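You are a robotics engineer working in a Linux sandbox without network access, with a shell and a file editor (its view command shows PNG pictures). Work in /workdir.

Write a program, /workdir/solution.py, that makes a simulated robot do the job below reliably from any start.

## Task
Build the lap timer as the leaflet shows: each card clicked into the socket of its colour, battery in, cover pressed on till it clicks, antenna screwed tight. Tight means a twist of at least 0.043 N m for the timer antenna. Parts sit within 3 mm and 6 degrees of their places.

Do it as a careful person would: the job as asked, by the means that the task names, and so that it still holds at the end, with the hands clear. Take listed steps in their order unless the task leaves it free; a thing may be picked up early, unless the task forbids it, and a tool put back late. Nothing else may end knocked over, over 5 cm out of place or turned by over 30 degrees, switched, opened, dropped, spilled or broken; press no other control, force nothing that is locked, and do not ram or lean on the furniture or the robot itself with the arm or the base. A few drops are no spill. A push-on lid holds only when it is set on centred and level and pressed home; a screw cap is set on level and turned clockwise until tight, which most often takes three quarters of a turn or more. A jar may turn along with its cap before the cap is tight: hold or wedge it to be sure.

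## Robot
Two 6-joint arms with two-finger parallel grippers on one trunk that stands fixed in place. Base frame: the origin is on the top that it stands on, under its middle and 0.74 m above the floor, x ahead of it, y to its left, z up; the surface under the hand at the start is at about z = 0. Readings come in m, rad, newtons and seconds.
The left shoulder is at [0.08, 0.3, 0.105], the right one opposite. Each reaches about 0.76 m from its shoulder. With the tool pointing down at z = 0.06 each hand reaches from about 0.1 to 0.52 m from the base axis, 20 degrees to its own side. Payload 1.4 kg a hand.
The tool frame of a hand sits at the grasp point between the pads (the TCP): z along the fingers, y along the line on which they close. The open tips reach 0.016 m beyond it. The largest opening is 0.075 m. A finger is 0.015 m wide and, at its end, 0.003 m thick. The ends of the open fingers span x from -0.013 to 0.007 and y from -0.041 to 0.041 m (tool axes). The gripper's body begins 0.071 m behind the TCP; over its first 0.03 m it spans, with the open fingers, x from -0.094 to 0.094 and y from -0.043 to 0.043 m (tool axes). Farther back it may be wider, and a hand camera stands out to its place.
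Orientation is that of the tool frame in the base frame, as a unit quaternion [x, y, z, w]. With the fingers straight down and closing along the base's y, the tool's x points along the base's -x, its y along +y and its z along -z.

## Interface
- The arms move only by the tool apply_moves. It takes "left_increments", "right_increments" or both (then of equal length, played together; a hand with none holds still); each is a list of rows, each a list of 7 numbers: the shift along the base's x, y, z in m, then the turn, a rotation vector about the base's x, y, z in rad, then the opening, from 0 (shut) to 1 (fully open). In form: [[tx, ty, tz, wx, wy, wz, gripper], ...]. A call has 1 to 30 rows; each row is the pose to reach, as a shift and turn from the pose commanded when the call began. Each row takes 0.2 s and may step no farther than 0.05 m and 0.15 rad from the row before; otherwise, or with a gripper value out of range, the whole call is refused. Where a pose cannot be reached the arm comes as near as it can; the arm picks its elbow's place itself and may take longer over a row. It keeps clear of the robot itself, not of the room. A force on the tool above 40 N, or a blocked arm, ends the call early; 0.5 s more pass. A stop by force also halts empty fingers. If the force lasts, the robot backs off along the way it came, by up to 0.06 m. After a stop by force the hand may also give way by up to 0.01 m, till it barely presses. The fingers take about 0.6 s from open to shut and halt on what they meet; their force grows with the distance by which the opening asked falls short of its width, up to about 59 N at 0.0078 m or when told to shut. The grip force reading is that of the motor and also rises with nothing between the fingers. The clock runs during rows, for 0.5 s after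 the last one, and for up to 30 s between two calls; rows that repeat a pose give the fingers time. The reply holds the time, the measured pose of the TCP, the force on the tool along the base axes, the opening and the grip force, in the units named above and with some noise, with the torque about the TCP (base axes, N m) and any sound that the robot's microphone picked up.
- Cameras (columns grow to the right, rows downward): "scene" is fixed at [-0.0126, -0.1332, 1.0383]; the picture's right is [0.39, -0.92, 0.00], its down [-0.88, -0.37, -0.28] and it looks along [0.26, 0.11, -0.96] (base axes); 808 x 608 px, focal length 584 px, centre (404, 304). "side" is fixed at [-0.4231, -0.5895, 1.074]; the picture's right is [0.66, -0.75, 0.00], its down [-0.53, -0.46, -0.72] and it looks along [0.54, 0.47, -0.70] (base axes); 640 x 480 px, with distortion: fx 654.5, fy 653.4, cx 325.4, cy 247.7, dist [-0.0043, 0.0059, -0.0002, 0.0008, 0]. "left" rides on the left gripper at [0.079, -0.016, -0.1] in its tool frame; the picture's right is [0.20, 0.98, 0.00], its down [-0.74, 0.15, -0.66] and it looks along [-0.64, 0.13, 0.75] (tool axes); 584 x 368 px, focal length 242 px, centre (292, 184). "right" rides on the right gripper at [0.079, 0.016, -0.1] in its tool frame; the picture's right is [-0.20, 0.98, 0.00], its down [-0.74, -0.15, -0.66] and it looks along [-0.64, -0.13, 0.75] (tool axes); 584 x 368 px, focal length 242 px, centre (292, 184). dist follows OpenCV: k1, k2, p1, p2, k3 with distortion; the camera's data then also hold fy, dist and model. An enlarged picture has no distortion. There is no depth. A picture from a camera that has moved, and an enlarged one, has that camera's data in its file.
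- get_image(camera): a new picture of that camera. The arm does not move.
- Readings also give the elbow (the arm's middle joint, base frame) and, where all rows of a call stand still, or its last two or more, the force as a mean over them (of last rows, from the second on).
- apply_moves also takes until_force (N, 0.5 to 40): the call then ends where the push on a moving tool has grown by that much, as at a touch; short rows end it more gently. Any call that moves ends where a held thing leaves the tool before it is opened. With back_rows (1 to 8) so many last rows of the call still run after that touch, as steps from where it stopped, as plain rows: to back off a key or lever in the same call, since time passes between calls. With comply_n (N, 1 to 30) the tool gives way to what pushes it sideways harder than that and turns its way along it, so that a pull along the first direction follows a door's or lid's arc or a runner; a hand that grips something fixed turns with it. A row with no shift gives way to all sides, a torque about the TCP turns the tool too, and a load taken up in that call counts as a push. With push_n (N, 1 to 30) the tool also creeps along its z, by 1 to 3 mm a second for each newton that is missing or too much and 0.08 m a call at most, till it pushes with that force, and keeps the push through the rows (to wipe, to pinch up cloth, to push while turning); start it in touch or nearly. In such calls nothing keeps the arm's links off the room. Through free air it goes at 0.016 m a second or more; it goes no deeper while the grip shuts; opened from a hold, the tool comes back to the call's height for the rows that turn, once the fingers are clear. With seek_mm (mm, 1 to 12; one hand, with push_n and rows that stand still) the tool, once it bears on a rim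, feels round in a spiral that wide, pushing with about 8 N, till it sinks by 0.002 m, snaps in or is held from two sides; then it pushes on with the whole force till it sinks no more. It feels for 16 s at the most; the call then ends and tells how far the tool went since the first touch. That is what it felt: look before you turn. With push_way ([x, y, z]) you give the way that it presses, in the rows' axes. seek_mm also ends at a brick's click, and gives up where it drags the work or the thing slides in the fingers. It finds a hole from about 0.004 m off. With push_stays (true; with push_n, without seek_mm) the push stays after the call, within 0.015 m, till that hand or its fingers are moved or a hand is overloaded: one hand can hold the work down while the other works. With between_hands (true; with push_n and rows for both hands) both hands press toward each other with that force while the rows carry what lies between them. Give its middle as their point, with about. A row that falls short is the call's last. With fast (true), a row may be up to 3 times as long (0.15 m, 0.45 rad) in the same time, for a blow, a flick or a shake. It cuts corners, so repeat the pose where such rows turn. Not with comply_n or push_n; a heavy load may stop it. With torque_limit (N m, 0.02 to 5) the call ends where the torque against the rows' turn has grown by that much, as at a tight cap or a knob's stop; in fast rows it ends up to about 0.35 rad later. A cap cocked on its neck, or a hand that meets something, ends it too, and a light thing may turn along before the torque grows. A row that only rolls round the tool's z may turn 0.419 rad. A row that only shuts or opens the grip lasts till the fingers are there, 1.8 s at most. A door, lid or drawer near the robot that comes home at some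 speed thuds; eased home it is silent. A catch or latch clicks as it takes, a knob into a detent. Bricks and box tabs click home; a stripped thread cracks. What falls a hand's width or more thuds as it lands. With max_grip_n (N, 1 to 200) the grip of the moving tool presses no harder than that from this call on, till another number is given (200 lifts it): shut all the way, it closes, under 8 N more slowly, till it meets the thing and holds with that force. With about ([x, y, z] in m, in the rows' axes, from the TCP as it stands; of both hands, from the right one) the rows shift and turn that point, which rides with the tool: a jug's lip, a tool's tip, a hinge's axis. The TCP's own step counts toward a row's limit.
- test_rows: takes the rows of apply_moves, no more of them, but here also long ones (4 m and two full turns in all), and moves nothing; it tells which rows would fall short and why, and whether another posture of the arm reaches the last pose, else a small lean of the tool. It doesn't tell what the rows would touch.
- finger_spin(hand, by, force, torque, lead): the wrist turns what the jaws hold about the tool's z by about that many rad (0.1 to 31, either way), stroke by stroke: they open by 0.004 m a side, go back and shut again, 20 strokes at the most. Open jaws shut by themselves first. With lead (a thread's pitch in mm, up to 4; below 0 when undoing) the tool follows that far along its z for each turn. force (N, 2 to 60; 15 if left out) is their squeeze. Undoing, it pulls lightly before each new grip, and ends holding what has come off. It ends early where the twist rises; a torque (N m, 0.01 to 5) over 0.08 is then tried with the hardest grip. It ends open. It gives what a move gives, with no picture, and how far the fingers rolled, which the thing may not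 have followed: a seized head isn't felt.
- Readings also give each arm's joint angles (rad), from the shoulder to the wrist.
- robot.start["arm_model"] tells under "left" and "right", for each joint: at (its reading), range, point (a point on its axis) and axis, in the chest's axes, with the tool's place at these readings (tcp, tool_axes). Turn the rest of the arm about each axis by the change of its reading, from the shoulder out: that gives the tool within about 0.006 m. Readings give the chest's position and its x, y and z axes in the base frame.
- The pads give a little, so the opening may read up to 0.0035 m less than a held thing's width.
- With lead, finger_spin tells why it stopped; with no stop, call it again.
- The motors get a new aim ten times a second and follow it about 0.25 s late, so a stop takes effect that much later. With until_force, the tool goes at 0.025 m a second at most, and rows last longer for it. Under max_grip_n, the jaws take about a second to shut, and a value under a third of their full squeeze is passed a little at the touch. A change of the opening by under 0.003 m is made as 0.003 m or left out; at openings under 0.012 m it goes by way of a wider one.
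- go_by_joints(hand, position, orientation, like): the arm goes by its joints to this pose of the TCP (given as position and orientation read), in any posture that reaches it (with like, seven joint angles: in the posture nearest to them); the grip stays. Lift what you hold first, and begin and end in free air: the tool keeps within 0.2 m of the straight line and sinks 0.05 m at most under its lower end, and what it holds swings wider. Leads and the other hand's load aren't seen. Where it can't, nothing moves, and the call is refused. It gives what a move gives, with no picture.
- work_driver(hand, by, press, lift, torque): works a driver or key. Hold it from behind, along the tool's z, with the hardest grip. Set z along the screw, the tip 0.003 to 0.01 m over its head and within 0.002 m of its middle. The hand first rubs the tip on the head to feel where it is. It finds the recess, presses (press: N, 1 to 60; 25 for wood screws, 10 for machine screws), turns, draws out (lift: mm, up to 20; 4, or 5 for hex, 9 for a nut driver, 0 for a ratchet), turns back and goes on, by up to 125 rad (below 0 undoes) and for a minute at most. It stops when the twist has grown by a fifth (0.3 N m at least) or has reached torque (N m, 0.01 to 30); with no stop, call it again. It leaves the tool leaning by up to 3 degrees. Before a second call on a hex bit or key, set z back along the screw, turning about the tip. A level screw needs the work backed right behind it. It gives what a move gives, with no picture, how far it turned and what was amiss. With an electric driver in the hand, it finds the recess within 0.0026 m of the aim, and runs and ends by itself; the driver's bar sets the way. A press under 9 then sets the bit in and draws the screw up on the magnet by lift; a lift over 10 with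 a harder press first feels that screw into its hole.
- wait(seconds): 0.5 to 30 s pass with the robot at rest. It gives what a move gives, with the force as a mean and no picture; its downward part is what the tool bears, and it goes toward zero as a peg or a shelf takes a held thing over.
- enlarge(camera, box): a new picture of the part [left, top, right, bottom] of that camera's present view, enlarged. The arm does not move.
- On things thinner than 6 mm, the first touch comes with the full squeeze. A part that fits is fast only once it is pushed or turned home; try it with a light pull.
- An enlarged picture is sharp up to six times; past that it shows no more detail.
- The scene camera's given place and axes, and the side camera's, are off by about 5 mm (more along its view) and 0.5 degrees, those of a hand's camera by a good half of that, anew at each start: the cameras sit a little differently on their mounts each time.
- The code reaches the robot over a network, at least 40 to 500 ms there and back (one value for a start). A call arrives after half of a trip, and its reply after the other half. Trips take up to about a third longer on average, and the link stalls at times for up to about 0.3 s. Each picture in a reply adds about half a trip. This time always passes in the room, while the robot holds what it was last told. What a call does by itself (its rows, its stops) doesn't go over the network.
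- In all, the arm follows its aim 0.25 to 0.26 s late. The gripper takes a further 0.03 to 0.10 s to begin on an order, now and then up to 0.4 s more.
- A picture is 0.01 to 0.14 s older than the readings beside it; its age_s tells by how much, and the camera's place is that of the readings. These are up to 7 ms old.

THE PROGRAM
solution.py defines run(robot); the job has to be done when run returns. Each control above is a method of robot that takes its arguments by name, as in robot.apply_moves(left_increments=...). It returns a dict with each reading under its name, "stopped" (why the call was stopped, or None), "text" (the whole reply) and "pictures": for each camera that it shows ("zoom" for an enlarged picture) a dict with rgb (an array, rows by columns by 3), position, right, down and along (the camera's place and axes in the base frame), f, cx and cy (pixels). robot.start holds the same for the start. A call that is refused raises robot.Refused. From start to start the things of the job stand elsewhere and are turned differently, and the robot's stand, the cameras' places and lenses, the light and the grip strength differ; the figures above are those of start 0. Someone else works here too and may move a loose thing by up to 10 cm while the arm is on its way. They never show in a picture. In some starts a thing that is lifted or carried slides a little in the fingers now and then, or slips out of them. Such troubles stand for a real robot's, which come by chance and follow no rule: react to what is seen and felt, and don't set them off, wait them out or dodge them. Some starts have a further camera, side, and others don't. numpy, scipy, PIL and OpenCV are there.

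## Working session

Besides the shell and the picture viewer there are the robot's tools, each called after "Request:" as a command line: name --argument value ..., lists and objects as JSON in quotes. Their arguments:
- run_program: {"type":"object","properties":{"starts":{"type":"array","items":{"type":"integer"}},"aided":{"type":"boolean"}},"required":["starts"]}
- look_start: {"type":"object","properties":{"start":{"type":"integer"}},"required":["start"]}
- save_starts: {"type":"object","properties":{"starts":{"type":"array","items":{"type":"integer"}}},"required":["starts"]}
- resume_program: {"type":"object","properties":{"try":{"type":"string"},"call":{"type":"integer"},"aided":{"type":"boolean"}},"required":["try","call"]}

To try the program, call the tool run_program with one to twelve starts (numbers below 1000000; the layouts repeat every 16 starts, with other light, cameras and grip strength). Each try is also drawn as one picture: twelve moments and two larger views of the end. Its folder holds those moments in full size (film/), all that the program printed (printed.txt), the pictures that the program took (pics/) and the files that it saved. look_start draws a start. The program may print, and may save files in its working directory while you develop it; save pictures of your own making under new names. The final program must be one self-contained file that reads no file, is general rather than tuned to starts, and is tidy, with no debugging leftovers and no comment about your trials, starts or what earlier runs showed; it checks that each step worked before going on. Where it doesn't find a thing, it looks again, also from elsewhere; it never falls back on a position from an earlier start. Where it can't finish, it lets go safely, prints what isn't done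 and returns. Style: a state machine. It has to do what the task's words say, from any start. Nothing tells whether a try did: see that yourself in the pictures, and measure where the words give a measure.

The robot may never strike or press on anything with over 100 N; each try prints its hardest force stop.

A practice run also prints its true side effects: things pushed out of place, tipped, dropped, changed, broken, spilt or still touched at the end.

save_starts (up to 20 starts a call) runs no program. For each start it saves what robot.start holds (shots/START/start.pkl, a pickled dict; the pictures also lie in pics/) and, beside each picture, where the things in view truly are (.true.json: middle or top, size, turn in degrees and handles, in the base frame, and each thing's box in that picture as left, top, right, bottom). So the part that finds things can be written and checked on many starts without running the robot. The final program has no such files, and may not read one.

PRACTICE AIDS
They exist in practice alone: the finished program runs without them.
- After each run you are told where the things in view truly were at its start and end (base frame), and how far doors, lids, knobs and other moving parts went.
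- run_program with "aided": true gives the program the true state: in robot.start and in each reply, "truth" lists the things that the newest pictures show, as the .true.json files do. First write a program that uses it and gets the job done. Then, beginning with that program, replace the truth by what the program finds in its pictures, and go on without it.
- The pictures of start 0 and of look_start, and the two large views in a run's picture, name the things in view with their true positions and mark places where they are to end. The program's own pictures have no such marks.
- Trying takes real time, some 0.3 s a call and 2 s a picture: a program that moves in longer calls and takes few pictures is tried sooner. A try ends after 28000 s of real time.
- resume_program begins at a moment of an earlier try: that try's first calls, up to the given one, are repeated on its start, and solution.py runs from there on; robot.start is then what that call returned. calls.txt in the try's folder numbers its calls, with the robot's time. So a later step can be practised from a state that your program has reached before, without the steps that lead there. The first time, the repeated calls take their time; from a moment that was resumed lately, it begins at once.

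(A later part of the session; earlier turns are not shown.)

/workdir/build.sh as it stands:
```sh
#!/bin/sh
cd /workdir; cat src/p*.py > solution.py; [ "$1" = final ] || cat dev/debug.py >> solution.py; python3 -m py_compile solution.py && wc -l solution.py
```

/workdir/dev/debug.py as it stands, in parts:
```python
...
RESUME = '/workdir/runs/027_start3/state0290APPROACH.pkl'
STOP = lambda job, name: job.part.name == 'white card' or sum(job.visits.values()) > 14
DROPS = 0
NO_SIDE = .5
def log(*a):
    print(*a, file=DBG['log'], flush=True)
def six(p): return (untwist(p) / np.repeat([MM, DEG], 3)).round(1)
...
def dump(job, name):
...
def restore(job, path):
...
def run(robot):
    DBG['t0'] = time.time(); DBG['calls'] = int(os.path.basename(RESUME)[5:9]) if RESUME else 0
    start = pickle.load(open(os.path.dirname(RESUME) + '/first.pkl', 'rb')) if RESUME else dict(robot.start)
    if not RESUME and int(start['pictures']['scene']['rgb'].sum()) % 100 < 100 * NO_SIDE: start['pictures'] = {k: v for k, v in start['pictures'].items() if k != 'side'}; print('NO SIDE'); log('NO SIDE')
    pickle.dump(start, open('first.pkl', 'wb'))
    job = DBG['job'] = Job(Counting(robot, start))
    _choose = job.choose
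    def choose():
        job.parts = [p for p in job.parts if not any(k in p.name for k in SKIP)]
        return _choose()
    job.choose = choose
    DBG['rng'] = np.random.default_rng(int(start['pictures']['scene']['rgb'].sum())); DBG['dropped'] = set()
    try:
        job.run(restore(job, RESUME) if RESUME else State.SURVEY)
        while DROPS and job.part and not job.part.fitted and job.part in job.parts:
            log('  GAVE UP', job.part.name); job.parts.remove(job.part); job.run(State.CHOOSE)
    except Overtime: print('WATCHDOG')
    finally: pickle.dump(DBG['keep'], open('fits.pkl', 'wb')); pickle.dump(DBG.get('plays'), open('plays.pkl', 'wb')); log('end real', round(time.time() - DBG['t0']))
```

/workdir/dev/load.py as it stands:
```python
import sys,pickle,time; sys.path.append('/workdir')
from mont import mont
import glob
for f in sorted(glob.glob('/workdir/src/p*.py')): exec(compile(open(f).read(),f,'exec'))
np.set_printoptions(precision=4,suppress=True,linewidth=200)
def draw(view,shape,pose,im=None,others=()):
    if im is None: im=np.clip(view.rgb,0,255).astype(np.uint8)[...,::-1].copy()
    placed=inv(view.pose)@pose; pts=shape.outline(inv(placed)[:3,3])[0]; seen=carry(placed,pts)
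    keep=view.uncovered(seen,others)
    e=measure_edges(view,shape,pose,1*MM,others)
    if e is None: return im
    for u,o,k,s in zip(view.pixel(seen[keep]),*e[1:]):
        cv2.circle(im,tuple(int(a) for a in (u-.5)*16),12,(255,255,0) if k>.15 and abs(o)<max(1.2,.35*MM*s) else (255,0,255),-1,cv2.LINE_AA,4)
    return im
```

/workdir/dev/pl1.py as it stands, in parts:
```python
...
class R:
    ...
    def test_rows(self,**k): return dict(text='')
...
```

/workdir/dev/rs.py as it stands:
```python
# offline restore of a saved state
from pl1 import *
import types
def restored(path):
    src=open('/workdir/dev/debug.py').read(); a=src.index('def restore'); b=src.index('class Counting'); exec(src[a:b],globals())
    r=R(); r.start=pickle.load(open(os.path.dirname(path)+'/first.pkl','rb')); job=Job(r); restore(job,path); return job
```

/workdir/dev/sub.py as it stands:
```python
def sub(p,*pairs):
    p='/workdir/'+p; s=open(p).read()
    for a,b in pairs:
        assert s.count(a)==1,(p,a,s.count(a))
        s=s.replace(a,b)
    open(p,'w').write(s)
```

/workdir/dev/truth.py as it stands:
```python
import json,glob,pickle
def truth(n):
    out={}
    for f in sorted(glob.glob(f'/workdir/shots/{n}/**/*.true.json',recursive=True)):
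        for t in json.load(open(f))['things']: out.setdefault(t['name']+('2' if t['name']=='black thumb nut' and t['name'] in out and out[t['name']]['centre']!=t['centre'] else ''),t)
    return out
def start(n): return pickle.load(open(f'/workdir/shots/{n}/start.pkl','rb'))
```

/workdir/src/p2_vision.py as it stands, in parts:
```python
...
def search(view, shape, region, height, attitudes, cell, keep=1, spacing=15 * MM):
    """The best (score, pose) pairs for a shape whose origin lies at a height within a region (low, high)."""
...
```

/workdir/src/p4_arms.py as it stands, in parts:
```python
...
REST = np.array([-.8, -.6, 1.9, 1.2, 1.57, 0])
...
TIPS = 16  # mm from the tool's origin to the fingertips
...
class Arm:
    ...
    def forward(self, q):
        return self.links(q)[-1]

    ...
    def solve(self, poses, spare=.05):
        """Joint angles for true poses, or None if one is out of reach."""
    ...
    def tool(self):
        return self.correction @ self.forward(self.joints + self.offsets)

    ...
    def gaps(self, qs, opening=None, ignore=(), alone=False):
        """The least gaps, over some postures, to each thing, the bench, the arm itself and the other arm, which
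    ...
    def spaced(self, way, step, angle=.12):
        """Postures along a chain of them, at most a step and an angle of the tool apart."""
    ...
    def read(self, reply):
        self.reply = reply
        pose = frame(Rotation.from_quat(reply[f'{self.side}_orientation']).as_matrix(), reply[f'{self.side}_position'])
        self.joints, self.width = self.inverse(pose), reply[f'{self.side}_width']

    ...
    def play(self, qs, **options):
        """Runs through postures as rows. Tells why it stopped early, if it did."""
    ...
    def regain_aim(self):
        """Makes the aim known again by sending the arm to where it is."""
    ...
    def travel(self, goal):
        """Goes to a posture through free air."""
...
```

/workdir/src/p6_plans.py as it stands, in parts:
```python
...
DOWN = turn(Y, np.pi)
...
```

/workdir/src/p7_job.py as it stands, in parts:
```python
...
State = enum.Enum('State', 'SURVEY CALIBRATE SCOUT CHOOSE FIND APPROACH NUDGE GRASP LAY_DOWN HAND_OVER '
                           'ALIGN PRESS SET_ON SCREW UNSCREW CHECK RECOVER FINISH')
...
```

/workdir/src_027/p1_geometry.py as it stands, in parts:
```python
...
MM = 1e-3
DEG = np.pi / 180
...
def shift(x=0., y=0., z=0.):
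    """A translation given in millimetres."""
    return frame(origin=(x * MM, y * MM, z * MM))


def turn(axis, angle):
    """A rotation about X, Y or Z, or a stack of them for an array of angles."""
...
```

```bash
cd /workdir; ls runs/029_start3 | tail -20; grep -v "fit#" runs/029_start3/log.txt | cut -c1-330 | head -70; python3 -c "
import pickle
s=pickle.load(open('shots/3/start.pkl','rb'))
print(s['arm_model']['left'])
"; cat shots/3/pics/*scene*.true.json | head -c 2500
```

```text
v019.pkl
v019.png
v020.pkl
v020.png
v021.pkl
v021.png
v022.pkl
v022.png
v023.pkl
v023.png
v024.pkl
v024.png
v025.pkl
v025.png
v026.pkl
v026.png
v027.pkl
v027.png
v028.pkl
v028.png
APPROACH blue card call=290 t=0 real=1
    test 26 left hand would fall short: row 17 (row 17: joint 6 at its end (1 is at the shoulder); short by 0.014 m and 3.491 rad; another posture of the arm reaches the last pose)
    grip plan left score -0.1 direct None open 0.004 tilt 15 [0.014 0.171 0.019] [ 0.104 -0.017  0.   ]
    test 9 left hand would fall short: row 6, 7, 8, 9 (row 6: the arm would meet the robot's body; short by 0.019 m and 0.0 rad; another posture of the arm reaches the last pose)
    test 9 left hand would fall short: row 2, 3, 4, 5, 6, 7, 8, 9 (row 2: the arm would meet the robot's body; short by 0.007 m and 0.0 rad; another posture of the arm reaches the last pose)
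    test 9 left hand would fall short: row 6, 7, 8, 9 (row 6: the arm would meet the robot's body; short by 0.011 m and 0.0 rad; no clear posture reaches the last pose from here)
    test 9 left hand would fall short: row 2, 3, 4, 5, 6, 7, 8, 9 (row 2: the arm would meet the robot's body; short by 0.007 m and 0.0 rad; another posture of the arm reaches the last pose)
    test 9 left hand would fall short: row 6, 7, 8, 9 (row 6: the arm would meet the robot's body; short by 0.019 m and 0.0 rad; another posture of the arm reaches the last pose)
    test 10 left hand would fall short: row 3, 4, 5, 6, 7, 8, 9, 10 (row 3: the arm would meet the robot's body; short by 0.006 m and 0.07 rad; no clear posture reaches the last pose from here; it does with the tool turned by [0.262, -0.052, 0.0] rad about the base axes)
    test 9 left hand would fall short: row 6, 7, 8, 9 (row 6: the arm would meet the robot's body; short by 0.025 m and 0.0 rad; another posture of the arm reaches the last pose)
    test 9 left hand would fall short: row 6, 7, 8, 9 (row 6: the arm would meet the robot's body; short by 0.011 m and 0.0 rad; no clear posture reaches the last pose from here; it does with the tool turned by [0.506, 0.157, 0.0] rad about the base axes)
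    test 9 left hand would fall short: row 6, 7, 8, 9 (row 6: the arm would meet the robot's body; short by 0.024 m and 0.0 rad; no clear posture reaches the last pose from here; it does with the tool turned by [0.244, 0.07, 0.0] rad about the base axes)
    test 21 left hand would fall short: row 14, 15, 16, 17, 18, 19, 20, 21 (row 14: the arm would meet the robot's body; short by 0.006 m and 0.122 rad; another posture of the arm reaches the last pose)
    test 10 left hand would fall short: row 3, 4, 5, 6, 7, 8, 9, 10 (row 3: the arm would meet the robot's body; short by 0.005 m and 0.052 rad; another posture of the arm reaches the last pose)
    test 10 left hand would fall short: row 3, 4, 5, 6, 7, 8, 9, 10 (row 3: the arm would meet the robot's body; short by 0.006 m and 0.07 rad; no clear posture reaches the last pose from here; it does with the tool turned by [0.436, 0.262, 0.087] rad about the base axes)
    test 9 left hand would fall short: row 6, 7, 8, 9 (row 6: the arm would meet the robot's body; short by 0.015 m and 0.0 rad; no clear posture reaches the last pose from here)
    test 10 left hand would fall short: row 7, 8, 9, 10 (row 7: the arm would meet the robot's body; short by 0.006 m and 0.0 rad; another posture of the arm reaches the last pose)
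    test 21 left hand would fall short: row 14, 15, 16, 17, 18, 19, 20, 21 (row 14: the arm would meet the robot's body; short by 0.006 m and 0.122 rad; another posture of the arm reaches the last pose)
    test 19 left hand would fall short: row 8, 9, 10, 11, 12, 13, 14, 15, 16, 17, 18, 19 (row 8: the arm would meet the robot's body; short by 0.003 m and 0.122 rad; another posture of the arm reaches the last pose)
    grip plan left score -0.4 direct None open 0.004 tilt 15 [0.008 0.168 0.019] [ 0.104 -0.016  0.   ]
    test 9 left hand would fall short: row 2, 3, 4, 5, 6, 7, 8, 9 (row 2: the arm would meet the robot's body; short by 0.013 m and 0.0 rad; another posture of the arm reaches the last pose)
    test 9 left hand would fall short: row 2, 3, 4, 5, 6, 7, 8, 9 (row 2: the arm would meet the robot's body; short by 0.014 m and 0.105 rad; another posture of the arm reaches the last pose)
    test 9 left hand would fall short: row 2, 3, 4, 5, 6, 7, 8, 9 (row 2: the arm would meet the robot's body; short by 0.014 m and 0.0 rad; another posture of the arm reaches the last pose)
    test 9 left hand would fall short: row 2, 3, 4, 5, 6, 7, 8, 9 (row 2: the arm would meet the robot's body; short by 0.013 m and 0.0 rad; another posture of the arm reaches the last pose)
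    test 9 left hand would fall short: row 2, 3, 4, 5, 6, 7, 8, 9 (row 2: the arm would meet the robot's body; short by 0.012 m and 0.087 rad; another posture of the arm reaches the last pose)
    test 9 left hand would fall short: row 3, 4, 5, 6, 7, 8, 9 (row 3: the arm would meet the robot's body; short by 0.022 m and 0.0 rad; another posture of the arm reaches the last pose)
    test 9 left hand would fall short: row 2, 3, 4, 5, 6, 7, 8, 9 (row 2: the arm would meet the robot's body; short by 0.014 m and 0.0 rad; another posture of the arm reaches the last pose)
    test 9 left hand would fall short: row 2, 3, 4, 5, 6, 7, 8, 9 (row 2: the arm would meet the robot's body; short by 0.014 m and 0.105 rad; another posture of the arm reaches the last pose)
    test 9 left hand would fall short: row 2, 3, 4, 5, 6, 7, 8, 9 (row 2: the arm would meet the robot's body; short by 0.013 m and 0.087 rad; another posture of the arm reaches the last pose)
    test 9 left hand would fall short: row 2, 3, 4, 5, 6, 7, 8, 9 (row 2: the arm would meet the robot's body; short by 0.012 m and 0.087 rad; another posture of the arm reaches the last pose)
    test 9 left hand would fall short: row 3, 4, 5, 6, 7, 8, 9 (row 3: the arm would meet the robot's body; short by 0.022 m and 0.0 rad; another posture of the arm reaches the last pose)
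    test 9 left hand would fall short: row 2, 3, 4, 5, 6, 7, 8, 9 (row 2: the arm would meet the robot's body; short by 0.016 m and 0.105 rad; another posture of the arm reaches the last pose)
    test 9 left hand would fall short: row 2, 3, 4, 5, 6, 7, 8, 9 (row 2: the arm would meet the robot's body; short by 0.016 m and 0.105 rad; another posture of the arm reaches the last pose)
    test 9 left hand would fall short: row 2, 3, 4, 5, 6, 7, 8, 9 (row 2: the arm would meet the robot's body; short by 0.013 m and 0.087 rad; another posture of the arm reaches the last pose)
    test 9 left hand would fall short: row 2, 3, 4, 5, 6, 7, 8, 9 (row 2: the arm would meet the robot's body; short by 0.015 m and 0.0 rad; another posture of the arm reaches the last pose)
    test 9 left hand would fall short: row 2, 3, 4, 5, 6, 7, 8, 9 (row 2: the arm would meet the robot's body; short by 0.015 m and 0.0 rad; another posture of the arm reaches the last pose)
    test 20 left hand would fall short: row 6, 7, 8, 9, 10, 11, 12, 13, 14, 15, 16, 17, 18, 19, 20 (row 6: the arm would meet the robot's body; short by 0.004 m and 0.175 rad; no clear posture reaches the last pose from here; it does with the tool turned by [0.262, -0.052, 0.0] rad about the base axes)
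    test 12 left hand would fall short: row 4, 5, 6, 7, 8, 9, 10, 11, 12 (row 4: the arm would meet the robot's body; short by 0.004 m and 0.07 rad; another posture of the arm reaches the last pose)
    grip plan left score -0.9 direct None open 0.004 tilt 0 [0.011 0.17  0.02 ] [ 0.104 -0.016  0.   ]
    test 9 left hand would fall short: row 2, 3, 4, 5, 6, 7, 8, 9 (row 2: the arm would meet the robot's body; short by 0.013 m and 0.0 rad; another posture of the arm reaches the last pose)
    test 10 left hand would fall short: row 3, 4, 5, 6, 7, 8, 9, 10 (row 3: the arm would meet the robot's body; short by 0.012 m and 0.087 rad; another posture of the arm reaches the last pose)
    test 9 left hand would fall short: row 2, 3, 4, 5, 6, 7, 8, 9 (row 2: the arm would meet the robot's body; short by 0.013 m and 0.0 rad; no clear posture reaches the last pose from here)
    test 9 left hand would fall short: row 2, 3, 4, 5, 6, 7, 8, 9 (row 2: the arm would meet the robot's body; short by 0.013 m and 0.087 rad; another posture of the arm reaches the last pose)
    test 10 left hand would fall short: row 3, 4, 5, 6, 7, 8, 9, 10 (row 3: the arm would meet the robot's body; short by 0.012 m and 0.087 rad; no clear posture reaches the last pose from here)
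    test 9 left hand would fall short: row 2, 3, 4, 5, 6, 7, 8, 9 (row 2: the arm would meet the robot's body; short by 0.013 m and 0.087 rad; no clear posture reaches the last pose from here)
    test 14 left hand would fall short: row 6, 7, 8, 9, 10, 11, 12, 13, 14 (row 6: the arm would meet the robot's body; short by 0.005 m and 0.122 rad; another posture of the arm reaches the last pose)
    grip plan left score -1.2 direct None open 0.004 tilt 15 [0.012 0.177 0.019] [ 0.104 -0.015  0.   ]
    test 9 left hand would fall short: row 2, 3, 4, 5, 6, 7, 8, 9 (row 2: the arm would meet the robot's body; short by 0.012 m and 0.0 rad; another posture of the arm reaches the last pose)
    test 9 left hand would fall short: row 2, 3, 4, 5, 6, 7, 8, 9 (row 2: the arm would meet the robot's body; short by 0.012 m and 0.0 rad; another posture of the arm reaches the last pose)
    test 9 left hand would fall short: row 2, 3, 4, 5, 6, 7, 8, 9 (row 2: the arm would meet the robot's body; short by 0.011 m and 0.0 rad; another posture of the arm reaches the last pose)
    test 20 left hand would fall short: row 11, 12, 13, 14, 15, 16, 17, 18, 19, 20 (row 11: the arm would meet the robot's body; short by 0.005 m and 0.175 rad; no clear posture reaches the last pose from here)
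    test 15 left hand would fall short: row 12, 13, 14, 15 (row 12: the arm would meet the robot's body; short by 0.003 m and 0.0 rad; another posture of the arm reaches the last pose)
    test 10 left hand would fall short: row 4, 5, 6, 7 (row 4: the arm would meet the robot's body; short by 0.017 m and 0.0 rad; another posture of the arm reaches the last pose)
    test 15 left hand would fall short: row 13, 14, 15 (row 13: the arm would meet the robot's body; short by 0.012 m and 0.0 rad; no clear posture reaches the last pose from here)
    test 14 left hand would fall short: row 3, 4, 5, 6, 7, 8, 9, 10, 11, 12, 13, 14 (row 3: the arm would meet the robot's body; short by 0.006 m and 0.192 rad; another posture of the arm reaches the last pose)
    grip plan left score -0.4 direct None open 0.004 tilt 15 [0.01  0.167 0.019] [ 0.104 -0.017  0.   ]
  !! Trouble('there is no steady view of the blue card')
RECOVER blue card call=349 t=653 real=131
FIND blue card call=349 t=653 real=131
APPROACH blue card call=352 t=675 real=138
    test 27 left hand would fall short: row 16, 19, 20, 21, 22, 23, 24, 25, 26, 27 (row 16: the arm would meet the robot's body; short by 0.019 m and 5.358 rad; no clear posture reaches the last pose from here; it does with the tool turned by [0.262, -0.052, 0.0] rad about the base axes)
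    test 27 left hand would fall short: row 16, 19, 20, 21, 22, 23, 24, 25, 26, 27 (row 16: the arm would meet the robot's body; short by 0.019 m and 5.358 rad; no clear posture reaches the last pose from here)
    test 26 left hand would fall short: row 20, 21, 22, 23 (row 20: the arm would meet the robot's body; short by 0.014 m and 0.0 rad; another posture of the arm reaches the last pose)
    test 25 left hand would fall short: row 19, 20, 21, 22, 23, 24, 25 (row 19: the arm would meet the robot's body; short by 0.021 m and 0.017 rad; another posture of the arm reaches the last pose)
    test 28 left hand would fall short: row 19, 20, 21, 22, 23, 24, 25, 26, 27, 28 (row 19: joint 4, 6 at its end (1 is at the shoulder); short by 0.013 m and 3.595 rad; another posture of the arm reaches the last pose)
    grip plan left score -0.4 direct None open 0.004 tilt 15 [0.01  0.167 0.019] [ 0.104 -0.017  0.   ]
    test 10 left hand would fall short: row 7, 8, 9, 10 (row 7: the arm would meet the robot's body; short by 0.019 m and 0.0 rad; another posture of the arm reaches the last pose)
    test 10 left hand would fall short: row 3, 4, 5, 6, 7, 8, 9, 10 (row 3: the arm would meet the robot's body; short by 0.006 m and 0.105 rad; no clear posture reaches the last pose from here)
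    test 13 left hand would fall short: row 5, 6, 7, 8, 9, 10, 11, 12, 13 (row 5: the arm would meet the robot's body; short by 0.006 m and 0.105 rad; no clear posture reaches the last pose from here; it does with the tool turned by [0.489, -0.122, -0.14] rad about the base axes)
    test 9 left hand would fall short: row 6, 7, 8, 9 (row 6: the arm would meet the robot's body; short by 0.009 m and 0.0 rad; another posture of the arm reaches the last pose)
{'at': [0.00733, 0.44087, 0.0, 1.32767, 1.39295, 1.56504, 0.00908], 'range': [[-2.58309, 3.01942], [-1.53589, 2.05949], [0.0, 0.0], [0.03491, 3.05433], [-1.53589, 1.53589], [0.03491, 3.10669], [-2.05949, 2.05949]], 'point': [[0.06, 0.3, -0.0409], [0.08, 0.2998, 0.0], [0.08, 0.2998, 0.0], [0.1926, 0.299, 0.2388], [0.4447, 0.2972, 0.2495], [0.4827, 0.2969, 0.1747], [0.4425, 0.297, 0.1402]], 'axis': [[0.0, 0.0, -1.0], [0.0073, 1.0, 0.0], [0.0, 0.0, 0.0], [0.0073, 1.0, 0.0], [0.0073, 1.0, 0.0], [0.9998, -0.0073, -0.0199], [0.02, 0.0057, 0.9998]], 'slides': [False, False, False, False, False, False, False], 'tcp': [0.3959, 0.2962, 0.0101], 'tool_axes': [[-0.9998, -0.0017, 0.02], [-0.0018, 1.0, -0.0056], [-0.02, -0.0057, -0.9998]]}
{"time_s": 0.0, "things": [{"name": "timer battery", "centre": [0.143, -0.039, 0.011], "size": [0.046, 0.024, 0.022], "yaw": 80.0, "tilt": 0, "foot_top_z": [0.0, 0.022], "box": [379, 159, 400, 189]}, {"name": "red receiver card", "centre": [0.354, 0.147, 0.006], "size": [0.011, 0.03, 0.034], "yaw": 87.0, "tilt": 90, "foot_top_z": [0.0, 0.011], "box": [329, 311, 351, 335]}, {"name": "yellow receiver card", "centre": [0.254, 0.461, 0.006], "size": [0.011, 0.03, 0.034], "yaw": 6.0, "tilt": 90, "foot_top_z": [0.0, 0.011], "box": [473, 436, 498, 460]}, {"name": "green receiver card", "centre": [0.344, 0.224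, 0.012], "size": [0.011, 0.03, 0.034], "yaw": 3.0, "tilt": 90, "foot_top_z": [0.0, 0.023], "box": [356, 345, 379, 369]}, {"name": "blue receiver card", "centre": [0.044, 0.17, 0.006], "size": [0.011, 0.03, 0.034], "yaw": 171.0, "tilt": 90, "foot_top_z": [0.0, 0.011], "box": [487, 233, 510, 255]}, {"name": "white controller card", "centre": [0.381, 0.486, 0.006], "size": [0.011, 0.037, 0.034], "yaw": 156.0, "tilt": 90, "foot_top_z": [0.0, 0.011], "box": [418, 489, 441, 513]}, {"name": "timer cover", "centre": [0.322, 0.076, 0.019], "size": [0.198, 0.054, 0.037], "yaw": -6.0, "tilt": 0, "foot_top_z": [0.0, 0.037], "box": [277, 239, 393, 317]}, {"name": "timer antenna", "centre": [0.372, 0.397, 0.045], "size": [0.017, 0.016, 0.082], "yaw": -89.0, "tilt": 0, "foot_top_z": [0.004, 0.086], "box": [402, 448, 412, 459]}, {"name": "card holder", "centre": [0.374, 0.301, 0.007], "size": [0.224, 0.052, 0.013], "yaw": -89.0, "tilt": 0, "foot_top_z": [0.0, 0.013], "box": [330, 343, 424, 469]}, {"name": "black thumb nut", "centre": [0.275, -0.32, 0.11], "size": [0.021, 0.02, 0.012], "yaw": -90.0, "tilt": 0, "foot_top_z": [0.104, 0.116], "box": [231, 52, 244, 66]}, {"name": "propeller guard", "centre": [0.275, -0.238, 0.111], "size": [0.182, 0.137, 0.022], "yaw": -90.0, "tilt": 0, "foot_top_z": [0.1, 0.122], "box": [221, 61, 304, 146]}, {"name": "spinner nut", "centre": [0.275, -0.238, 0.086], "size": [0.016, 0.016, 0.021], "yaw": -90.0, "tilt": 0, "foot_top_z": [0.076, 0.097]}, {"name": "broken red propeller", "centre": [0.284, -0.232, 0.071], "size": [0.104, 0.015, 0.009], "yaw": -145.0, "tilt": 0, "foot_top_z": [0.066, 0.075], "box": [249, 86, 278, 140]}, {"name": "black thumb nut", "centre": [0.275, -0.156, 0.11], "size": [0.021, 0.02, 0.012], "yaw": -90.0, "tilt": 0, "foot_top_z":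 [0.104, 0.116], "box": [279, 131, 292, 144]}, {"name": "thrust rig leaflet", "centre": [
```

```bash
cd /workdir; ls shots/3/pics; ls runs/027_start3/v*.png | tail -30 | tr '\n' ' '; cat dev/pl1.py | head -40
```

```text
000_left.json
000_left.png
000_left.true.json
000_right.json
000_right.png
000_right.true.json
000_scene.json
000_scene.png
000_scene.true.json
000_side.json
000_side.png
000_side.true.json
runs/027_start3/v097.png runs/027_start3/v098.png runs/027_start3/v099.png runs/027_start3/v100.png runs/027_start3/v101.png runs/027_start3/v102.png runs/027_start3/v103.png runs/027_start3/v104.png runs/027_start3/v105.png runs/027_start3/v106.png runs/027_start3/v107.png runs/027_start3/v108.png runs/027_start3/v109.png runs/027_start3/v110.png runs/027_start3/v111.png runs/027_start3/v112.png runs/027_start3/v113.png runs/027_start3/v114.png runs/027_start3/v115.png runs/027_start3/v116.png runs/027_start3/v117.png runs/027_start3/v118.png runs/027_start3/v119.png runs/027_start3/v120.png runs/027_start3/v121.png runs/027_start3/v122.png runs/027_start3/v123.png runs/027_start3/v124.png runs/027_start3/v125.png runs/027_start3/v126.png from load import *
from truth import *
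import os
class R:
    class Refused(Exception): pass
    def test_rows(self,**k): return dict(text='')
def setup(n):
    r=R(); r.start=start(n); job=Job(r); tr={}
    for k in range(n%16,56,16): tr={**truth(k),**tr}
    for a in job.arms: a.joints=a.aim=REST.copy()
    for t in job.things:
        if t in (job.timer,job.stand,job.fence,job.eyes.rig): continue
        w=[x for name,x in tr.items() if t.name.split()[0] in name and 'broken' not in name and 'leaflet' not in name and 'thumb' not in name]
        if not w: print('no truth',t.name); continue
        w=w[0]; t.pose=frame(origin=(*w['centre'][:2],t.height))@turn(Z,w['yaw']*DEG)
        if getattr(t,'kind','')=='card':
            t.pose=t.pose@shift(-3.7)
            if w['tilt']!=90: t.pose[2,3]=w['centre'][2]+.001
    for name,w in tr.items():
        if 'leaflet' in name: t=make_leaflet(); t.pose=frame(origin=(*w['centre'][:2],0))@turn(Z,(w['yaw']+90)*DEG)@shift(-97); job.things.append(t)
        if 'guard' in name: job.eyes.rig.pose=frame(origin=(*w['centre'][:2],.1))
    TM=pickle.load(open('timers.pkl','rb')) if os.path.exists('timers.pkl') else {}
    if n%16 not in TM:
        best=[]
        for k in range(n%16,56,16):
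          for cam in ('scene','side'):
            p=start(k)['pictures'][cam]; v=View(p,white_balance([p]),camera_pose(p)); best+=search(v,job.timer.shape,BENCH_AREA,0,job.timer.attitudes,job.timer.cell)
        P=max(best,key=lambda b:b[0])[1]; TM[n%16]=P@turn(Z,np.pi); pickle.dump(TM,open('timers.pkl','wb'))
    job.timer.pose=TM[n%16]
    return job
def simulate(job):
    out=''; pl=job.planner
    for part in job.parts:
        if part.pose is None: continue
        out+=f' |{part.name[:3]}'
        try:
            for k in range(4):
                g=pl.best_grip(part); arm=g.arm; out+=f' {arm.side[0].upper()}{g.score:.0f}'+('' if g.tool[2,2]<-.99 else 't')
                arm.opening=arm.width=g.opening; q=arm.solve([shift(z=HOVER)@g.tool])[0]; arm.route(q); arm.joints=q
                if g.sweep is not None: out+=f'N{g.sweep.round(3)}'; part.pose=frame(origin=g.sweep)@part.pose; arm.joints=REST; continue
```

```bash
cd /workdir; python3 - <<'E'
import cv2
a=cv2.imread('shots/3/pics/000_scene.png'); b=cv2.imread('shots/3/pics/000_side.png')
a2=cv2.resize(a[130:380,400:700],None,fx=3,fy=3,interpolation=cv2.INTER_CUBIC)
import json
t=json.load(open('shots/3/pics/000_side.true.json'))
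print([ (x['name'],x.get('box')) for x in t['things'] if 'blue' in x['name']])
b2=cv2.resize(b,None,fx=750/480,fy=750/480,interpolation=cv2.INTER_CUBIC)
import numpy as np
cv2.imwrite('pics/a.png',np.hstack([a2,b2]))
E
```

```text
[('blue receiver card', [386, 323, 413, 339])]
```

View /workdir/pics/a.png

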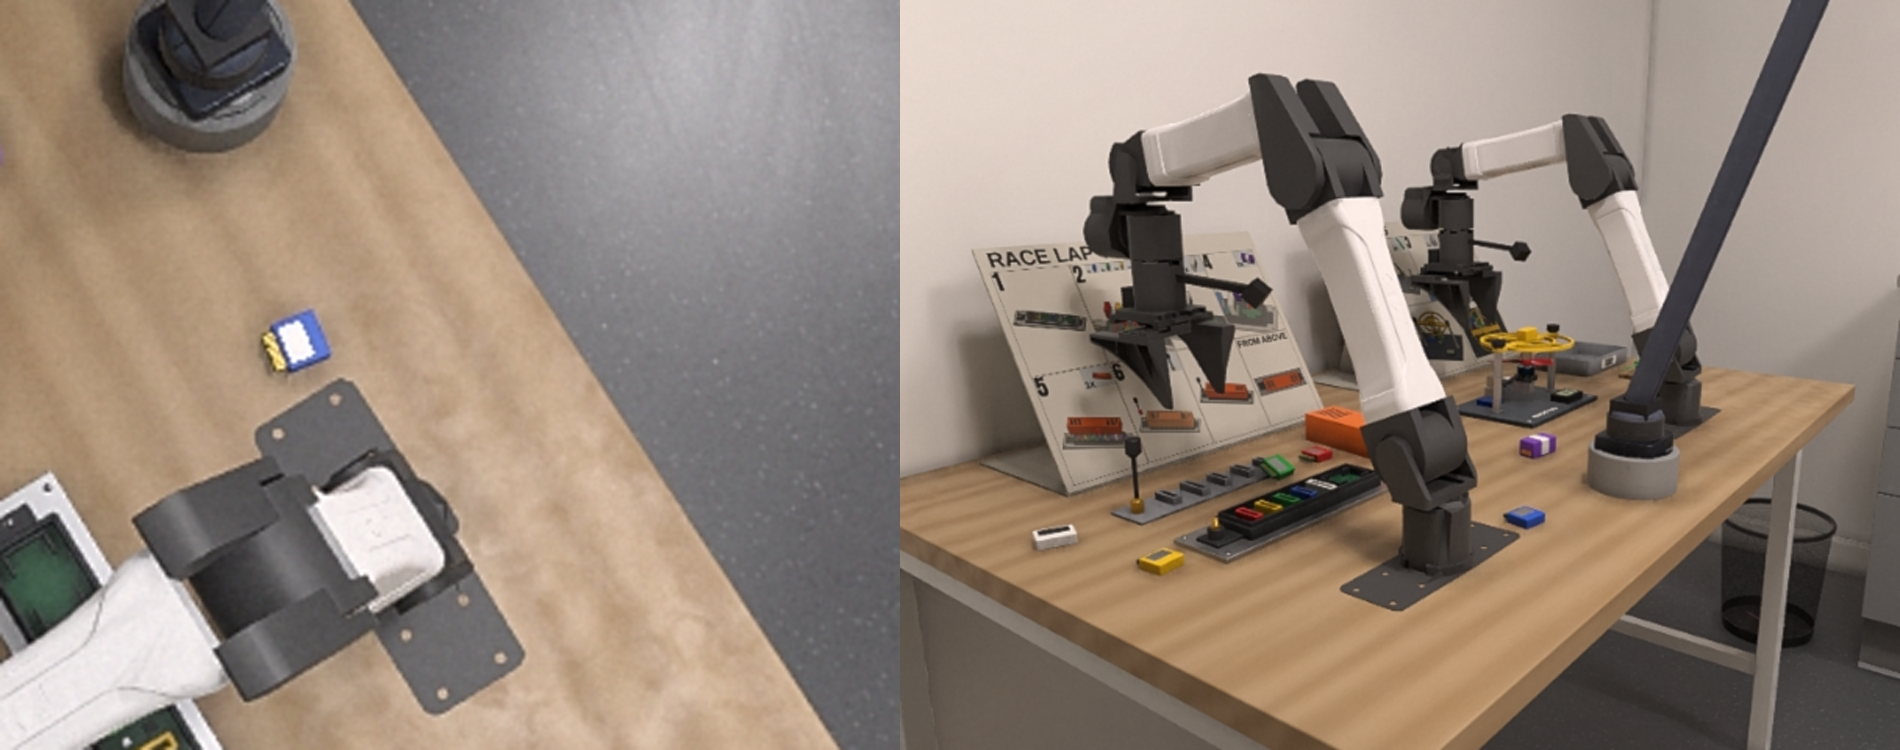

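```bash
cd /workdir; cat > dev/probe.py <<'E'
def probe(job):
    L, Rr = job.left, job.right
    log('offsets', L.offsets, Rr.offsets, six(L.stand), six(Rr.stand), 'card', job.part.pose[:3, 3])
    for a in job.arms: a.offsets = np.zeros(6); a.correction = np.eye(4)
    job.things[:] = [t for t in job.things if t is not job.stand]
    job.eyes.things = job.things
    L.regain_aim(); Rr.regain_aim()
    L.play(L.spaced([L.aim, REST], .04)); Rr.play(Rr.spaced([Rr.aim, REST], .04))
    UP = np.array([-.8, 0, 1.3, 1.2, 1.57, 0])
    L.play(L.spaced([L.aim, UP], .04))
    out = []
    def test(a, poses, opening, tag):
        qs = a.solve(poses, spare=0)
        if qs is None: log(tag, 'no IK'); return
        lead = list(a.spaced([a.aim, qs[0]], .15, .5)[:-1])
        if len(lead) + len(qs) > 30: qs = qs[:30 - len(lead)]
        text = job.robot.r.test_rows(**a.rows(lead + list(qs), opening))['text']
        m = re.search(r'short: row ([\d, ]+)\((.*)', text)
        rows = [int(r) - len(lead) - 1 for r in m[1].split(',')] if m else []
        out.append(dict(side=a.side, qs=qs, other=a.other.joints, opening=opening, rows=rows, text=text))
        log(tag, 'lead', len(lead), 'first bad', rows[:1], len(rows), (poses[rows[0]][:3, 3] * 1000).round() if rows and rows[0] >= 0 else '', m[2][:90] if m else '')
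    def pose(x, y, z, yaw, tilt):
        return shift(x, y, z) @ turn(Z, yaw * DEG) @ DOWN @ turn(Y, tilt * DEG) @ shift(-1, 0, -TIPS)
    start = Rr.solve([pose(100, 100, 90, 90, 0)], spare=0)[0]
    Rr.play(Rr.spaced([Rr.aim, np.r_[start[0], REST[1:]] * .5 + np.r_[REST[0], REST[1:]] * .5, start - (0, .3, 0, 0, 0, 0), start], .04))
    log('right at', Rr.tool[:3, 3], Rr.tool[:3, X])
    for yaw, tilt in ((90, -34), (90, -20), (90, 0), (0, 0), (180, 0), (0, 25), (0, -25), (180, 25), (180, -25)):
        for x in (0, 40, 70):
            for z in (4, 30):
                test(Rr, [pose(x, y, z, yaw, tilt) for y in np.arange(130, 230, 4)], 4 * MM, f'right yaw {yaw} tilt {tilt} x {x} z {z}')
    Rr.play(Rr.spaced([Rr.aim, start - (0, .3, 0, 0, 0, 0), np.r_[0, REST[1:]], REST], .04))
    start = L.solve([pose(100, 120, 90, 0, 0)], spare=0)[0]
    L.play(L.spaced([L.aim, REST, np.r_[start[0], REST[1:]], start], .04))
    log('left at', L.tool[:3, 3], L.tool[:3, X])
    for yaw, tilt in ((0, 0), (0, 25), (0, -25), (180, 0), (180, 25), (180, -25), (-90, 0), (-90, 25), (-90, -25)):
        for x in (0, 40, 70):
            for z in (4, 30):
                test(L, [pose(x, y, z, yaw, tilt) for y in np.arange(130, 230, 4)], 4 * MM, f'left yaw {yaw} tilt {tilt} x {x} z {z}')
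    pickle.dump(out, open('probe.pkl', 'wb'))
E
python3 - <<'E'
exec(open('dev/sub.py').read())
sub('dev/debug.py',("DROPS = 0\n","DROPS = 0\nPROBE = '/workdir/dev/probe.py'\n"),
("        job.run(restore(job, RESUME) if RESUME else State.SURVEY)\n","        if PROBE: restore(job, RESUME); exec(open(PROBE).read(), globals()); return probe(job)\n        job.run(restore(job, RESUME) if RESUME else State.SURVEY)\n"))
E
./build.sh; cd dev; OMP_NUM_THREADS=1 python3 - <<'E'
from rs import *
job=restored('/workdir/runs/027_start3/state0290APPROACH.pkl')
print(job.left.joints, job.right.joints)
def pose(x, y, z, yaw, tilt):
    return shift(x, y, z) @ turn(Z, yaw * DEG) @ DOWN @ turn(Y, tilt * DEG) @ shift(-1, 0, -TIPS)
for a in job.arms: a.offsets=np.zeros(6); a.correction=np.eye(4)
for a in job.arms:
  for yaw,tilt in ((90,-34),(90,34),(90,0),(0,0),(180,0),(-90,0),(-90,25),(-90,-25)):
    p=pose(40,170,4,yaw,tilt); print(a.side,yaw,tilt,p[:3,X].round(2),p[:3,Z].round(2),a.solve([p],spare=0))
print(job.right.solve([pose(100, 100, 90, 90, 0)], spare=0), job.left.solve([pose(100, 120, 90, 0, 0)], spare=0))
print([(t.name,None if t.pose is None else t.pose[:3,3].round(3)) for t in job.things])
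E
```

```text
2024 solution.py
[-0.8042 -0.5942  1.9075  1.1941  1.5751 -0.0008] [-0.8041 -0.6039  1.9059  1.1831  1.5627 -0.0026]
left 90 -34 [-0.   -0.83 -0.56] [ 0.    0.56 -0.83] None
left 90 34 [-0.   -0.83  0.56] [-0.   -0.56 -0.83] None
left 90 0 [-0. -1. -0.] [ 0.  0. -1.] None
left 0 0 [-1.  0. -0.] [ 0.  0. -1.] [[ 1.3808 -0.5074  2.6225  1.0265  1.5708  1.3808]]
left 180 0 [ 1. -0. -0.] [-0.  0. -1.] [[ 2.0344 -0.4409  2.5895  0.993   1.5708 -1.1071]]
left -90 0 [-0.  1. -0.] [ 0. -0. -1.] [[ 1.6846 -0.294   2.5017  0.9339  1.5708  0.1138]]
left -90 25 [-0.    0.91  0.42] [-0.    0.42 -0.91] [[1.6513 0.2068 2.2222 1.1477 1.5368 0.073 ]]
left -90 -25 [-0.    0.91 -0.42] [ 0.   -0.42 -0.91] [[ 1.781  -0.8993  2.7649  0.8481  1.6591  0.191 ]]
right 90 -34 [-0.   -0.83 -0.56] [ 0.    0.56 -0.83] [[1.6201 0.4453 1.7805 0.3229 1.5984 0.0409]]
right 90 34 [-0.   -0.83  0.56] [-0.   -0.56 -0.83] None
right 90 0 [-0. -1. -0.] [ 0.  0. -1.] None
right 0 0 [-1.  0. -0.] [ 0.  0. -1.] [[1.5177 0.8543 1.0289 1.2585 1.5708 1.5177]]
right 180 0 [ 1. -0. -0.] [-0.  0. -1.] [[ 1.7082  0.875   0.9917  1.275   1.5708 -1.4334]]
right -90 0 [-0.  1. -0.] [ 0. -0. -1.] None
right -90 25 [-0.    0.91  0.42] [-0.    0.42 -0.91] None
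right -90 -25 [-0.    0.91 -0.42] [ 0.   -0.42 -0.91] None
[[ 1.4811  0.7451  0.8778  1.5187  1.5708 -0.0896]] [[ 1.1296 -0.2796  2.1404  1.2809  1.5708  1.1296]]
[('stand', array([-0.004,  0.003,  0.   ])), ('fence', None), ('thrust rig', array([ 0.276, -0.237,  0.1  ])), ('timer', array([0.246, 0.292, 0.002])), ('holder', array([0.375, 0.302, 0.   ])), ('red card', array([0.246, 0.359, 0.036])), ('yellow card', array([0.246, 0.333, 0.036])), ('green card', array([0.246, 0.307, 0.036])), ('blue card', array([0.041, 0.171, 0.005])), ('white card', array([0.379, 0.488, 0.006])), ('battery', array([ 0.144, -0.039,  0.011])), ('cover', array([0.323, 0.076, 0.018])), ('antenna', None), ('leaflet', array([0.482, 0.2  , 0.   ])), ('leaflet', array([ 0.482, -0.37 ,  0.   ]))]
```

```bash
cd /workdir; python3 - <<'E'
exec(open('dev/sub.py').read())
sub('dev/probe.py',("    job.things[:] = [t for t in job.things if t is not job.stand]\n    job.eyes.things = job.things\n",""),
("    start = Rr.solve([pose(100, 100, 90, 90, 0)], spare=0)[0]\n    Rr.play(Rr.spaced([Rr.aim, np.r_[start[0], REST[1:]] * .5 + np.r_[REST[0], REST[1:]] * .5, start - (0, .3, 0, 0, 0, 0), start], .04))\n",
 "    Rr.opening = L.opening = 4 * MM\n    Rr.travel(Rr.solve([pose(60, 140, 70, 90, -25)], spare=0)[0])\n"),
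("    Rr.play(Rr.spaced([Rr.aim, start - (0, .3, 0, 0, 0, 0), np.r_[0, REST[1:]], REST], .04))\n    start = L.solve([pose(100, 120, 90, 0, 0)], spare=0)[0]\n    L.play(L.spaced([L.aim, REST, np.r_[start[0], REST[1:]], start], .04))\n",
 "    Rr.travel(REST)\n    L.travel(L.solve([pose(60, 130, 60, -90, 0)], spare=0)[0])\n"),
("((90, -34), (90, -20), (90, 0), (0, 0)","((90, -34), (90, -20), (0, 0)"))
E
```

```text
(no output)
```

Request:
resume_program --try "027_start3" --call 290

```text
start 3: the program crashed; ended at 574 s after 3 calls; force stops 0; side effects: none; picture: runs/030_start3/film.png
truly, at the start (base frame, m): timer battery middle [0.143, -0.039, 0.011], turned 80.0 degrees; red receiver card middle [0.354, 0.147, 0.006], turned 87.0 degrees; yellow receiver card middle [0.254, 0.461, 0.006], turned 6.0 degrees; green receiver card middle [0.344, 0.224, 0.012], turned 3.0 degrees; blue receiver card middle [0.044, 0.17, 0.006], turned 171.0 degrees; white controller card middle [0.381, 0.486, 0.006], turned 156.0 degrees; timer cover middle [0.322, 0.076, 0.019], turned -6.0 degrees; timer antenna middle [0.372, 0.397, 0.045], turned -89.0 degrees; card holder middle [0.374, 0.301, 0.007], turned -89.0 degrees; black thumb nut middle [0.275, -0.32, 0.11], turned -90.0 degrees; propeller guard middle [0.275, -0.238, 0.111], turned -90.0 degrees; spinner nut middle [0.275, -0.238, 0.086], turned -90.0 degrees; broken red propeller middle [0.284, -0.232, 0.071], turned -145.0 degrees; black thumb nut middle [0.275, -0.156, 0.11], turned -90.0 degrees; thrust rig leaflet middle [0.574, -0.37, 0.133], turned -90.0 degrees; lap timer leaflet middle [0.574, 0.2, 0.133], turned -90.0 degrees
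truly, at the end (base frame, m): timer battery middle [0.143, -0.039, 0.011], turned 80.0 degrees; red receiver card middle [0.245, 0.358, 0.032], turned -91.0 degrees; yellow receiver card middle [0.245, 0.332, 0.032], turned -90.0 degrees; green receiver card middle [0.245, 0.306, 0.032], turned 90.0 degrees; blue receiver card middle [0.044, 0.17, 0.006], turned 171.0 degrees; white controller card middle [0.381, 0.486, 0.006], turned 156.0 degrees; timer cover middle [0.322, 0.076, 0.019], turned -6.0 degrees; timer antenna middle [0.372, 0.397, 0.045], turned -89.0 degrees; black thumb nut middle [0.275, -0.32, 0.11], turned -90.0 degrees; green test propeller middle [0.222, -0.545, 0.023], turned -90.0 degrees; propeller peg middle [0.222, -0.545, 0.013], turned -90.0 degrees; propeller guard middle [0.275, -0.238, 0.111], turned -90.0 degrees; spinner nut middle [0.275, -0.238, 0.086], turned -90.0 degrees; broken red propeller middle [0.284, -0.232, 0.071], turned -145.0 degrees; scrap tray middle [0.34, -0.56, 0.015], turned -90.0 degrees; black thumb nut middle [0.275, -0.156, 0.11], turned -90.0 degrees
Traceback (most recent call last):
  File "solution.py", line 2019, in run
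    if PROBE: restore(job, RESUME); exec(open(PROBE).read(), globals()); return probe(job)
                                                                                ~~~~~^^^^^
  File "<string>", line 23, in probe
  File "solution.py", line 853, in travel
    stopped = self.play(self.spaced([self.aim] + self.route(goal)[1:], .025 if self.held else .04))
                                                 ~~~~~~~~~~^^^^^^
  File "solution.py", line 767, in route
    raise Trouble(f'the {self.side} hand has no room where it should go')
<run_path>.Trouble: the right hand has no room where it should go
```

```bash
cd /workdir/dev; OMP_NUM_THREADS=1 python3 - <<'E'
from rs import *
job=restored('/workdir/runs/027_start3/state0290APPROACH.pkl')
def pose(x, y, z, yaw, tilt):
    return shift(x, y, z) @ turn(Z, yaw * DEG) @ DOWN @ turn(Y, tilt * DEG) @ shift(-1, 0, -TIPS)
for a in job.arms: a.offsets=np.zeros(6); a.correction=np.eye(4); a.opening=.004
UP = np.array([-.8, 0, 1.3, 1.2, 1.57, 0])
job.left.joints=UP
print('left UP', (job.left.gaps(UP)*1000).round(), job.left.forward(UP)[:3,3])
for p in [(60,140,70,90,-25),(90,160,70,90,-25),(110,160,60,90,-25),(100,130,60,0,0),(40,170,4,90,-34),(40,170,4,90,-24),(40,170,44,90,-34),(40,170,4,0,0),(40,170,4,180,0),(40,170,44,180,0)]:
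    q=job.right.solve([pose(*p)],spare=0); print(p,q,None if q is None else (job.right.gaps(q)*1000).round())
job.right.joints=REST
for p in [(60,130,60,-90,0),(90,130,60,-90,0),(90,130,60,0,0)]:
    q=job.left.solve([pose(*p)],spare=0); print(p,q,None if q is None else (job.left.gaps(q)*1000).round())
E
```

```text
left UP [100. 100. 100. 100. 100. 100. 100. 100. 100. 100. 100. 100. 100. 261. 144. 391.] [0.3029 0.5499 0.2736]
(60, 140, 70, 90, -25) [[ 1.5708  0.3957  1.5241  0.7855  1.5708 -0.    ]] [ -9. 100. 100. 100. 100. 100. 100.  60. 100. 100. 100. 100. 100.  72. 202.  34.]
(90, 160, 70, 90, -25) [[ 1.5001  0.4805  1.4013  0.8244  1.5409 -0.0641]] [ 14. 100. 100. 100. 100. 100. 100.  66. 100. 100. 100. 100. 100.  72. 207.  14.]
(110, 160, 60, 90, -25) [[ 1.4533  0.4922  1.4234  0.7922  1.5213 -0.1065]] [ 32. 100. 100. 100. 100. 100. 100.  68. 100. 100. 100. 100. 100.  62. 210.  17.]
(100, 130, 60, 0, 0) [[1.3756 0.6807 1.1063 1.3546 1.5708 1.3756]] [ 57. 100. 100. 100. 100. 100. 100.  67. 100. 100. 100. 100. 100.  64. 220.  56.]
(40, 170, 4, 90, -34) [[1.6201 0.4453 1.7805 0.3229 1.5984 0.0409]] [-38. 100. 100. 100. 100. 100. 100.  -7. 100. 100. 100. 100. 100.   5. 241.  26.]
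(40, 170, 4, 90, -24) [[1.6165 0.5808 1.5086 0.6337 1.5894 0.0418]] [-32. 100. 100. 100. 100. 100. 100.  -6. 100. 100. 100. 100. 100.   6. 234.   6.]
(40, 170, 44, 90, -34) [[1.6201 0.3944 1.6861 0.4683 1.5984 0.0409]] [-38. 100. 100. 100. 100. 100. 100.  30. 100. 100. 100. 100. 100.  45. 237.  25.]
(40, 170, 4, 0, 0) [[1.5177 0.8543 1.0289 1.2585 1.5708 1.5177]] [  3. 100. 100. 100. 100. 100. 100.  -7. 100. 100. 100. 100. 100.   8. 229.   9.]
(40, 170, 4, 180, 0) [[ 1.7082  0.875   0.9917  1.275   1.5708 -1.4334]] [  3. 100. 100. 100. 100. 100. 100.  -7. 100. 100. 100. 100. 100.   8. 229.  21.]
(40, 170, 44, 180, 0) [[ 1.7082  0.8814  0.8212  1.439   1.5708 -1.4334]] [ 10. 100. 100. 100. 100. 100. 100.  33. 100. 100. 100. 100. 100.  48. 222.  11.]
(60, 130, 60, -90, 0) [[ 1.5708 -0.2011  2.2014  1.1413  1.5708  0.    ]] [ 11. 100. 100. 100. 100. 100. 100.  53. 100. 100. 100. 100. 100.  64.  26. 173.]
(90, 130, 60, -90, 0) [[ 1.4322 -0.1927  2.1948  1.1395  1.5708 -0.1386]] [ 19. 100. 100. 100. 100. 100. 100.  62. 100. 100. 100. 100. 100.  64.  26. 183.]
(90, 130, 60, 0, 0) [[ 1.1553 -0.3212  2.2886  1.1742  1.5708  1.1553]] [ 56. 100. 100. 100. 100. 100. 100.  62. 100. 100. 100. 100. 100.  64.  72. 243.]
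```

```bash
cd /workdir; python3 - <<'E'
exec(open('dev/sub.py').read())
sub('dev/probe.py',("pose(60, 140, 70, 90, -25)","pose(100, 130, 60, 0, 0)"),("pose(60, 130, 60, -90, 0)","pose(90, 130, 60, 0, 0)"),
("((90, -34), (90, -20), (0, 0), (180, 0), (0, 25), (0, -25), (180, 25), (180, -25))","((0, 0), (0, 25), (0, -25), (30, -20), (60, -20), (180, 0), (180, -25), (150, -20), (120, -20))"))
E
```

```text
(no output)
```

Request:
resume_program --try "027_start3" --call 290

```text
start 3: the program ran to its end; ended at 609 s after 71 calls; force stops 0; side effects: none; picture: runs/031_start3/film.png
truly, at the start (base frame, m): timer battery middle [0.143, -0.039, 0.011], turned 80.0 degrees; red receiver card middle [0.354, 0.147, 0.006], turned 87.0 degrees; yellow receiver card middle [0.254, 0.461, 0.006], turned 6.0 degrees; green receiver card middle [0.344, 0.224, 0.012], turned 3.0 degrees; blue receiver card middle [0.044, 0.17, 0.006], turned 171.0 degrees; white controller card middle [0.381, 0.486, 0.006], turned 156.0 degrees; timer cover middle [0.322, 0.076, 0.019], turned -6.0 degrees; timer antenna middle [0.372, 0.397, 0.045], turned -89.0 degrees; card holder middle [0.374, 0.301, 0.007], turned -89.0 degrees; black thumb nut middle [0.275, -0.32, 0.11], turned -90.0 degrees; propeller guard middle [0.275, -0.238, 0.111], turned -90.0 degrees; spinner nut middle [0.275, -0.238, 0.086], turned -90.0 degrees; broken red propeller middle [0.284, -0.232, 0.071], turned -145.0 degrees; black thumb nut middle [0.275, -0.156, 0.11], turned -90.0 degrees; thrust rig leaflet middle [0.574, -0.37, 0.133], turned -90.0 degrees; lap timer leaflet middle [0.574, 0.2, 0.133], turned -90.0 degrees
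truly, at the end (base frame, m): timer battery middle [0.143, -0.039, 0.011], turned 80.0 degrees; red receiver card middle [0.245, 0.358, 0.032], turned -91.0 degrees; yellow receiver card middle [0.245, 0.332, 0.032], turned -90.0 degrees; green receiver card middle [0.245, 0.306, 0.032], turned 90.0 degrees; blue receiver card middle [0.044, 0.17, 0.006], turned 171.0 degrees; white controller card middle [0.381, 0.486, 0.006], turned 156.0 degrees; timer cover middle [0.322, 0.076, 0.019], turned -6.0 degrees; timer antenna middle [0.372, 0.397, 0.045], turned -89.0 degrees; black thumb nut middle [0.275, -0.32, 0.11], turned -90.0 degrees; green test propeller middle [0.222, -0.545, 0.023], turned -90.0 degrees; propeller peg middle [0.222, -0.545, 0.013], turned -90.0 degrees; propeller guard middle [0.275, -0.238, 0.111], turned -90.0 degrees; spinner nut middle [0.275, -0.238, 0.086], turned -90.0 degrees; broken red propeller middle [0.284, -0.232, 0.071], turned -145.0 degrees; scrap tray middle [0.34, -0.56, 0.015], turned -90.0 degrees; black thumb nut middle [0.275, -0.156, 0.11], turned -90.0 degrees
```

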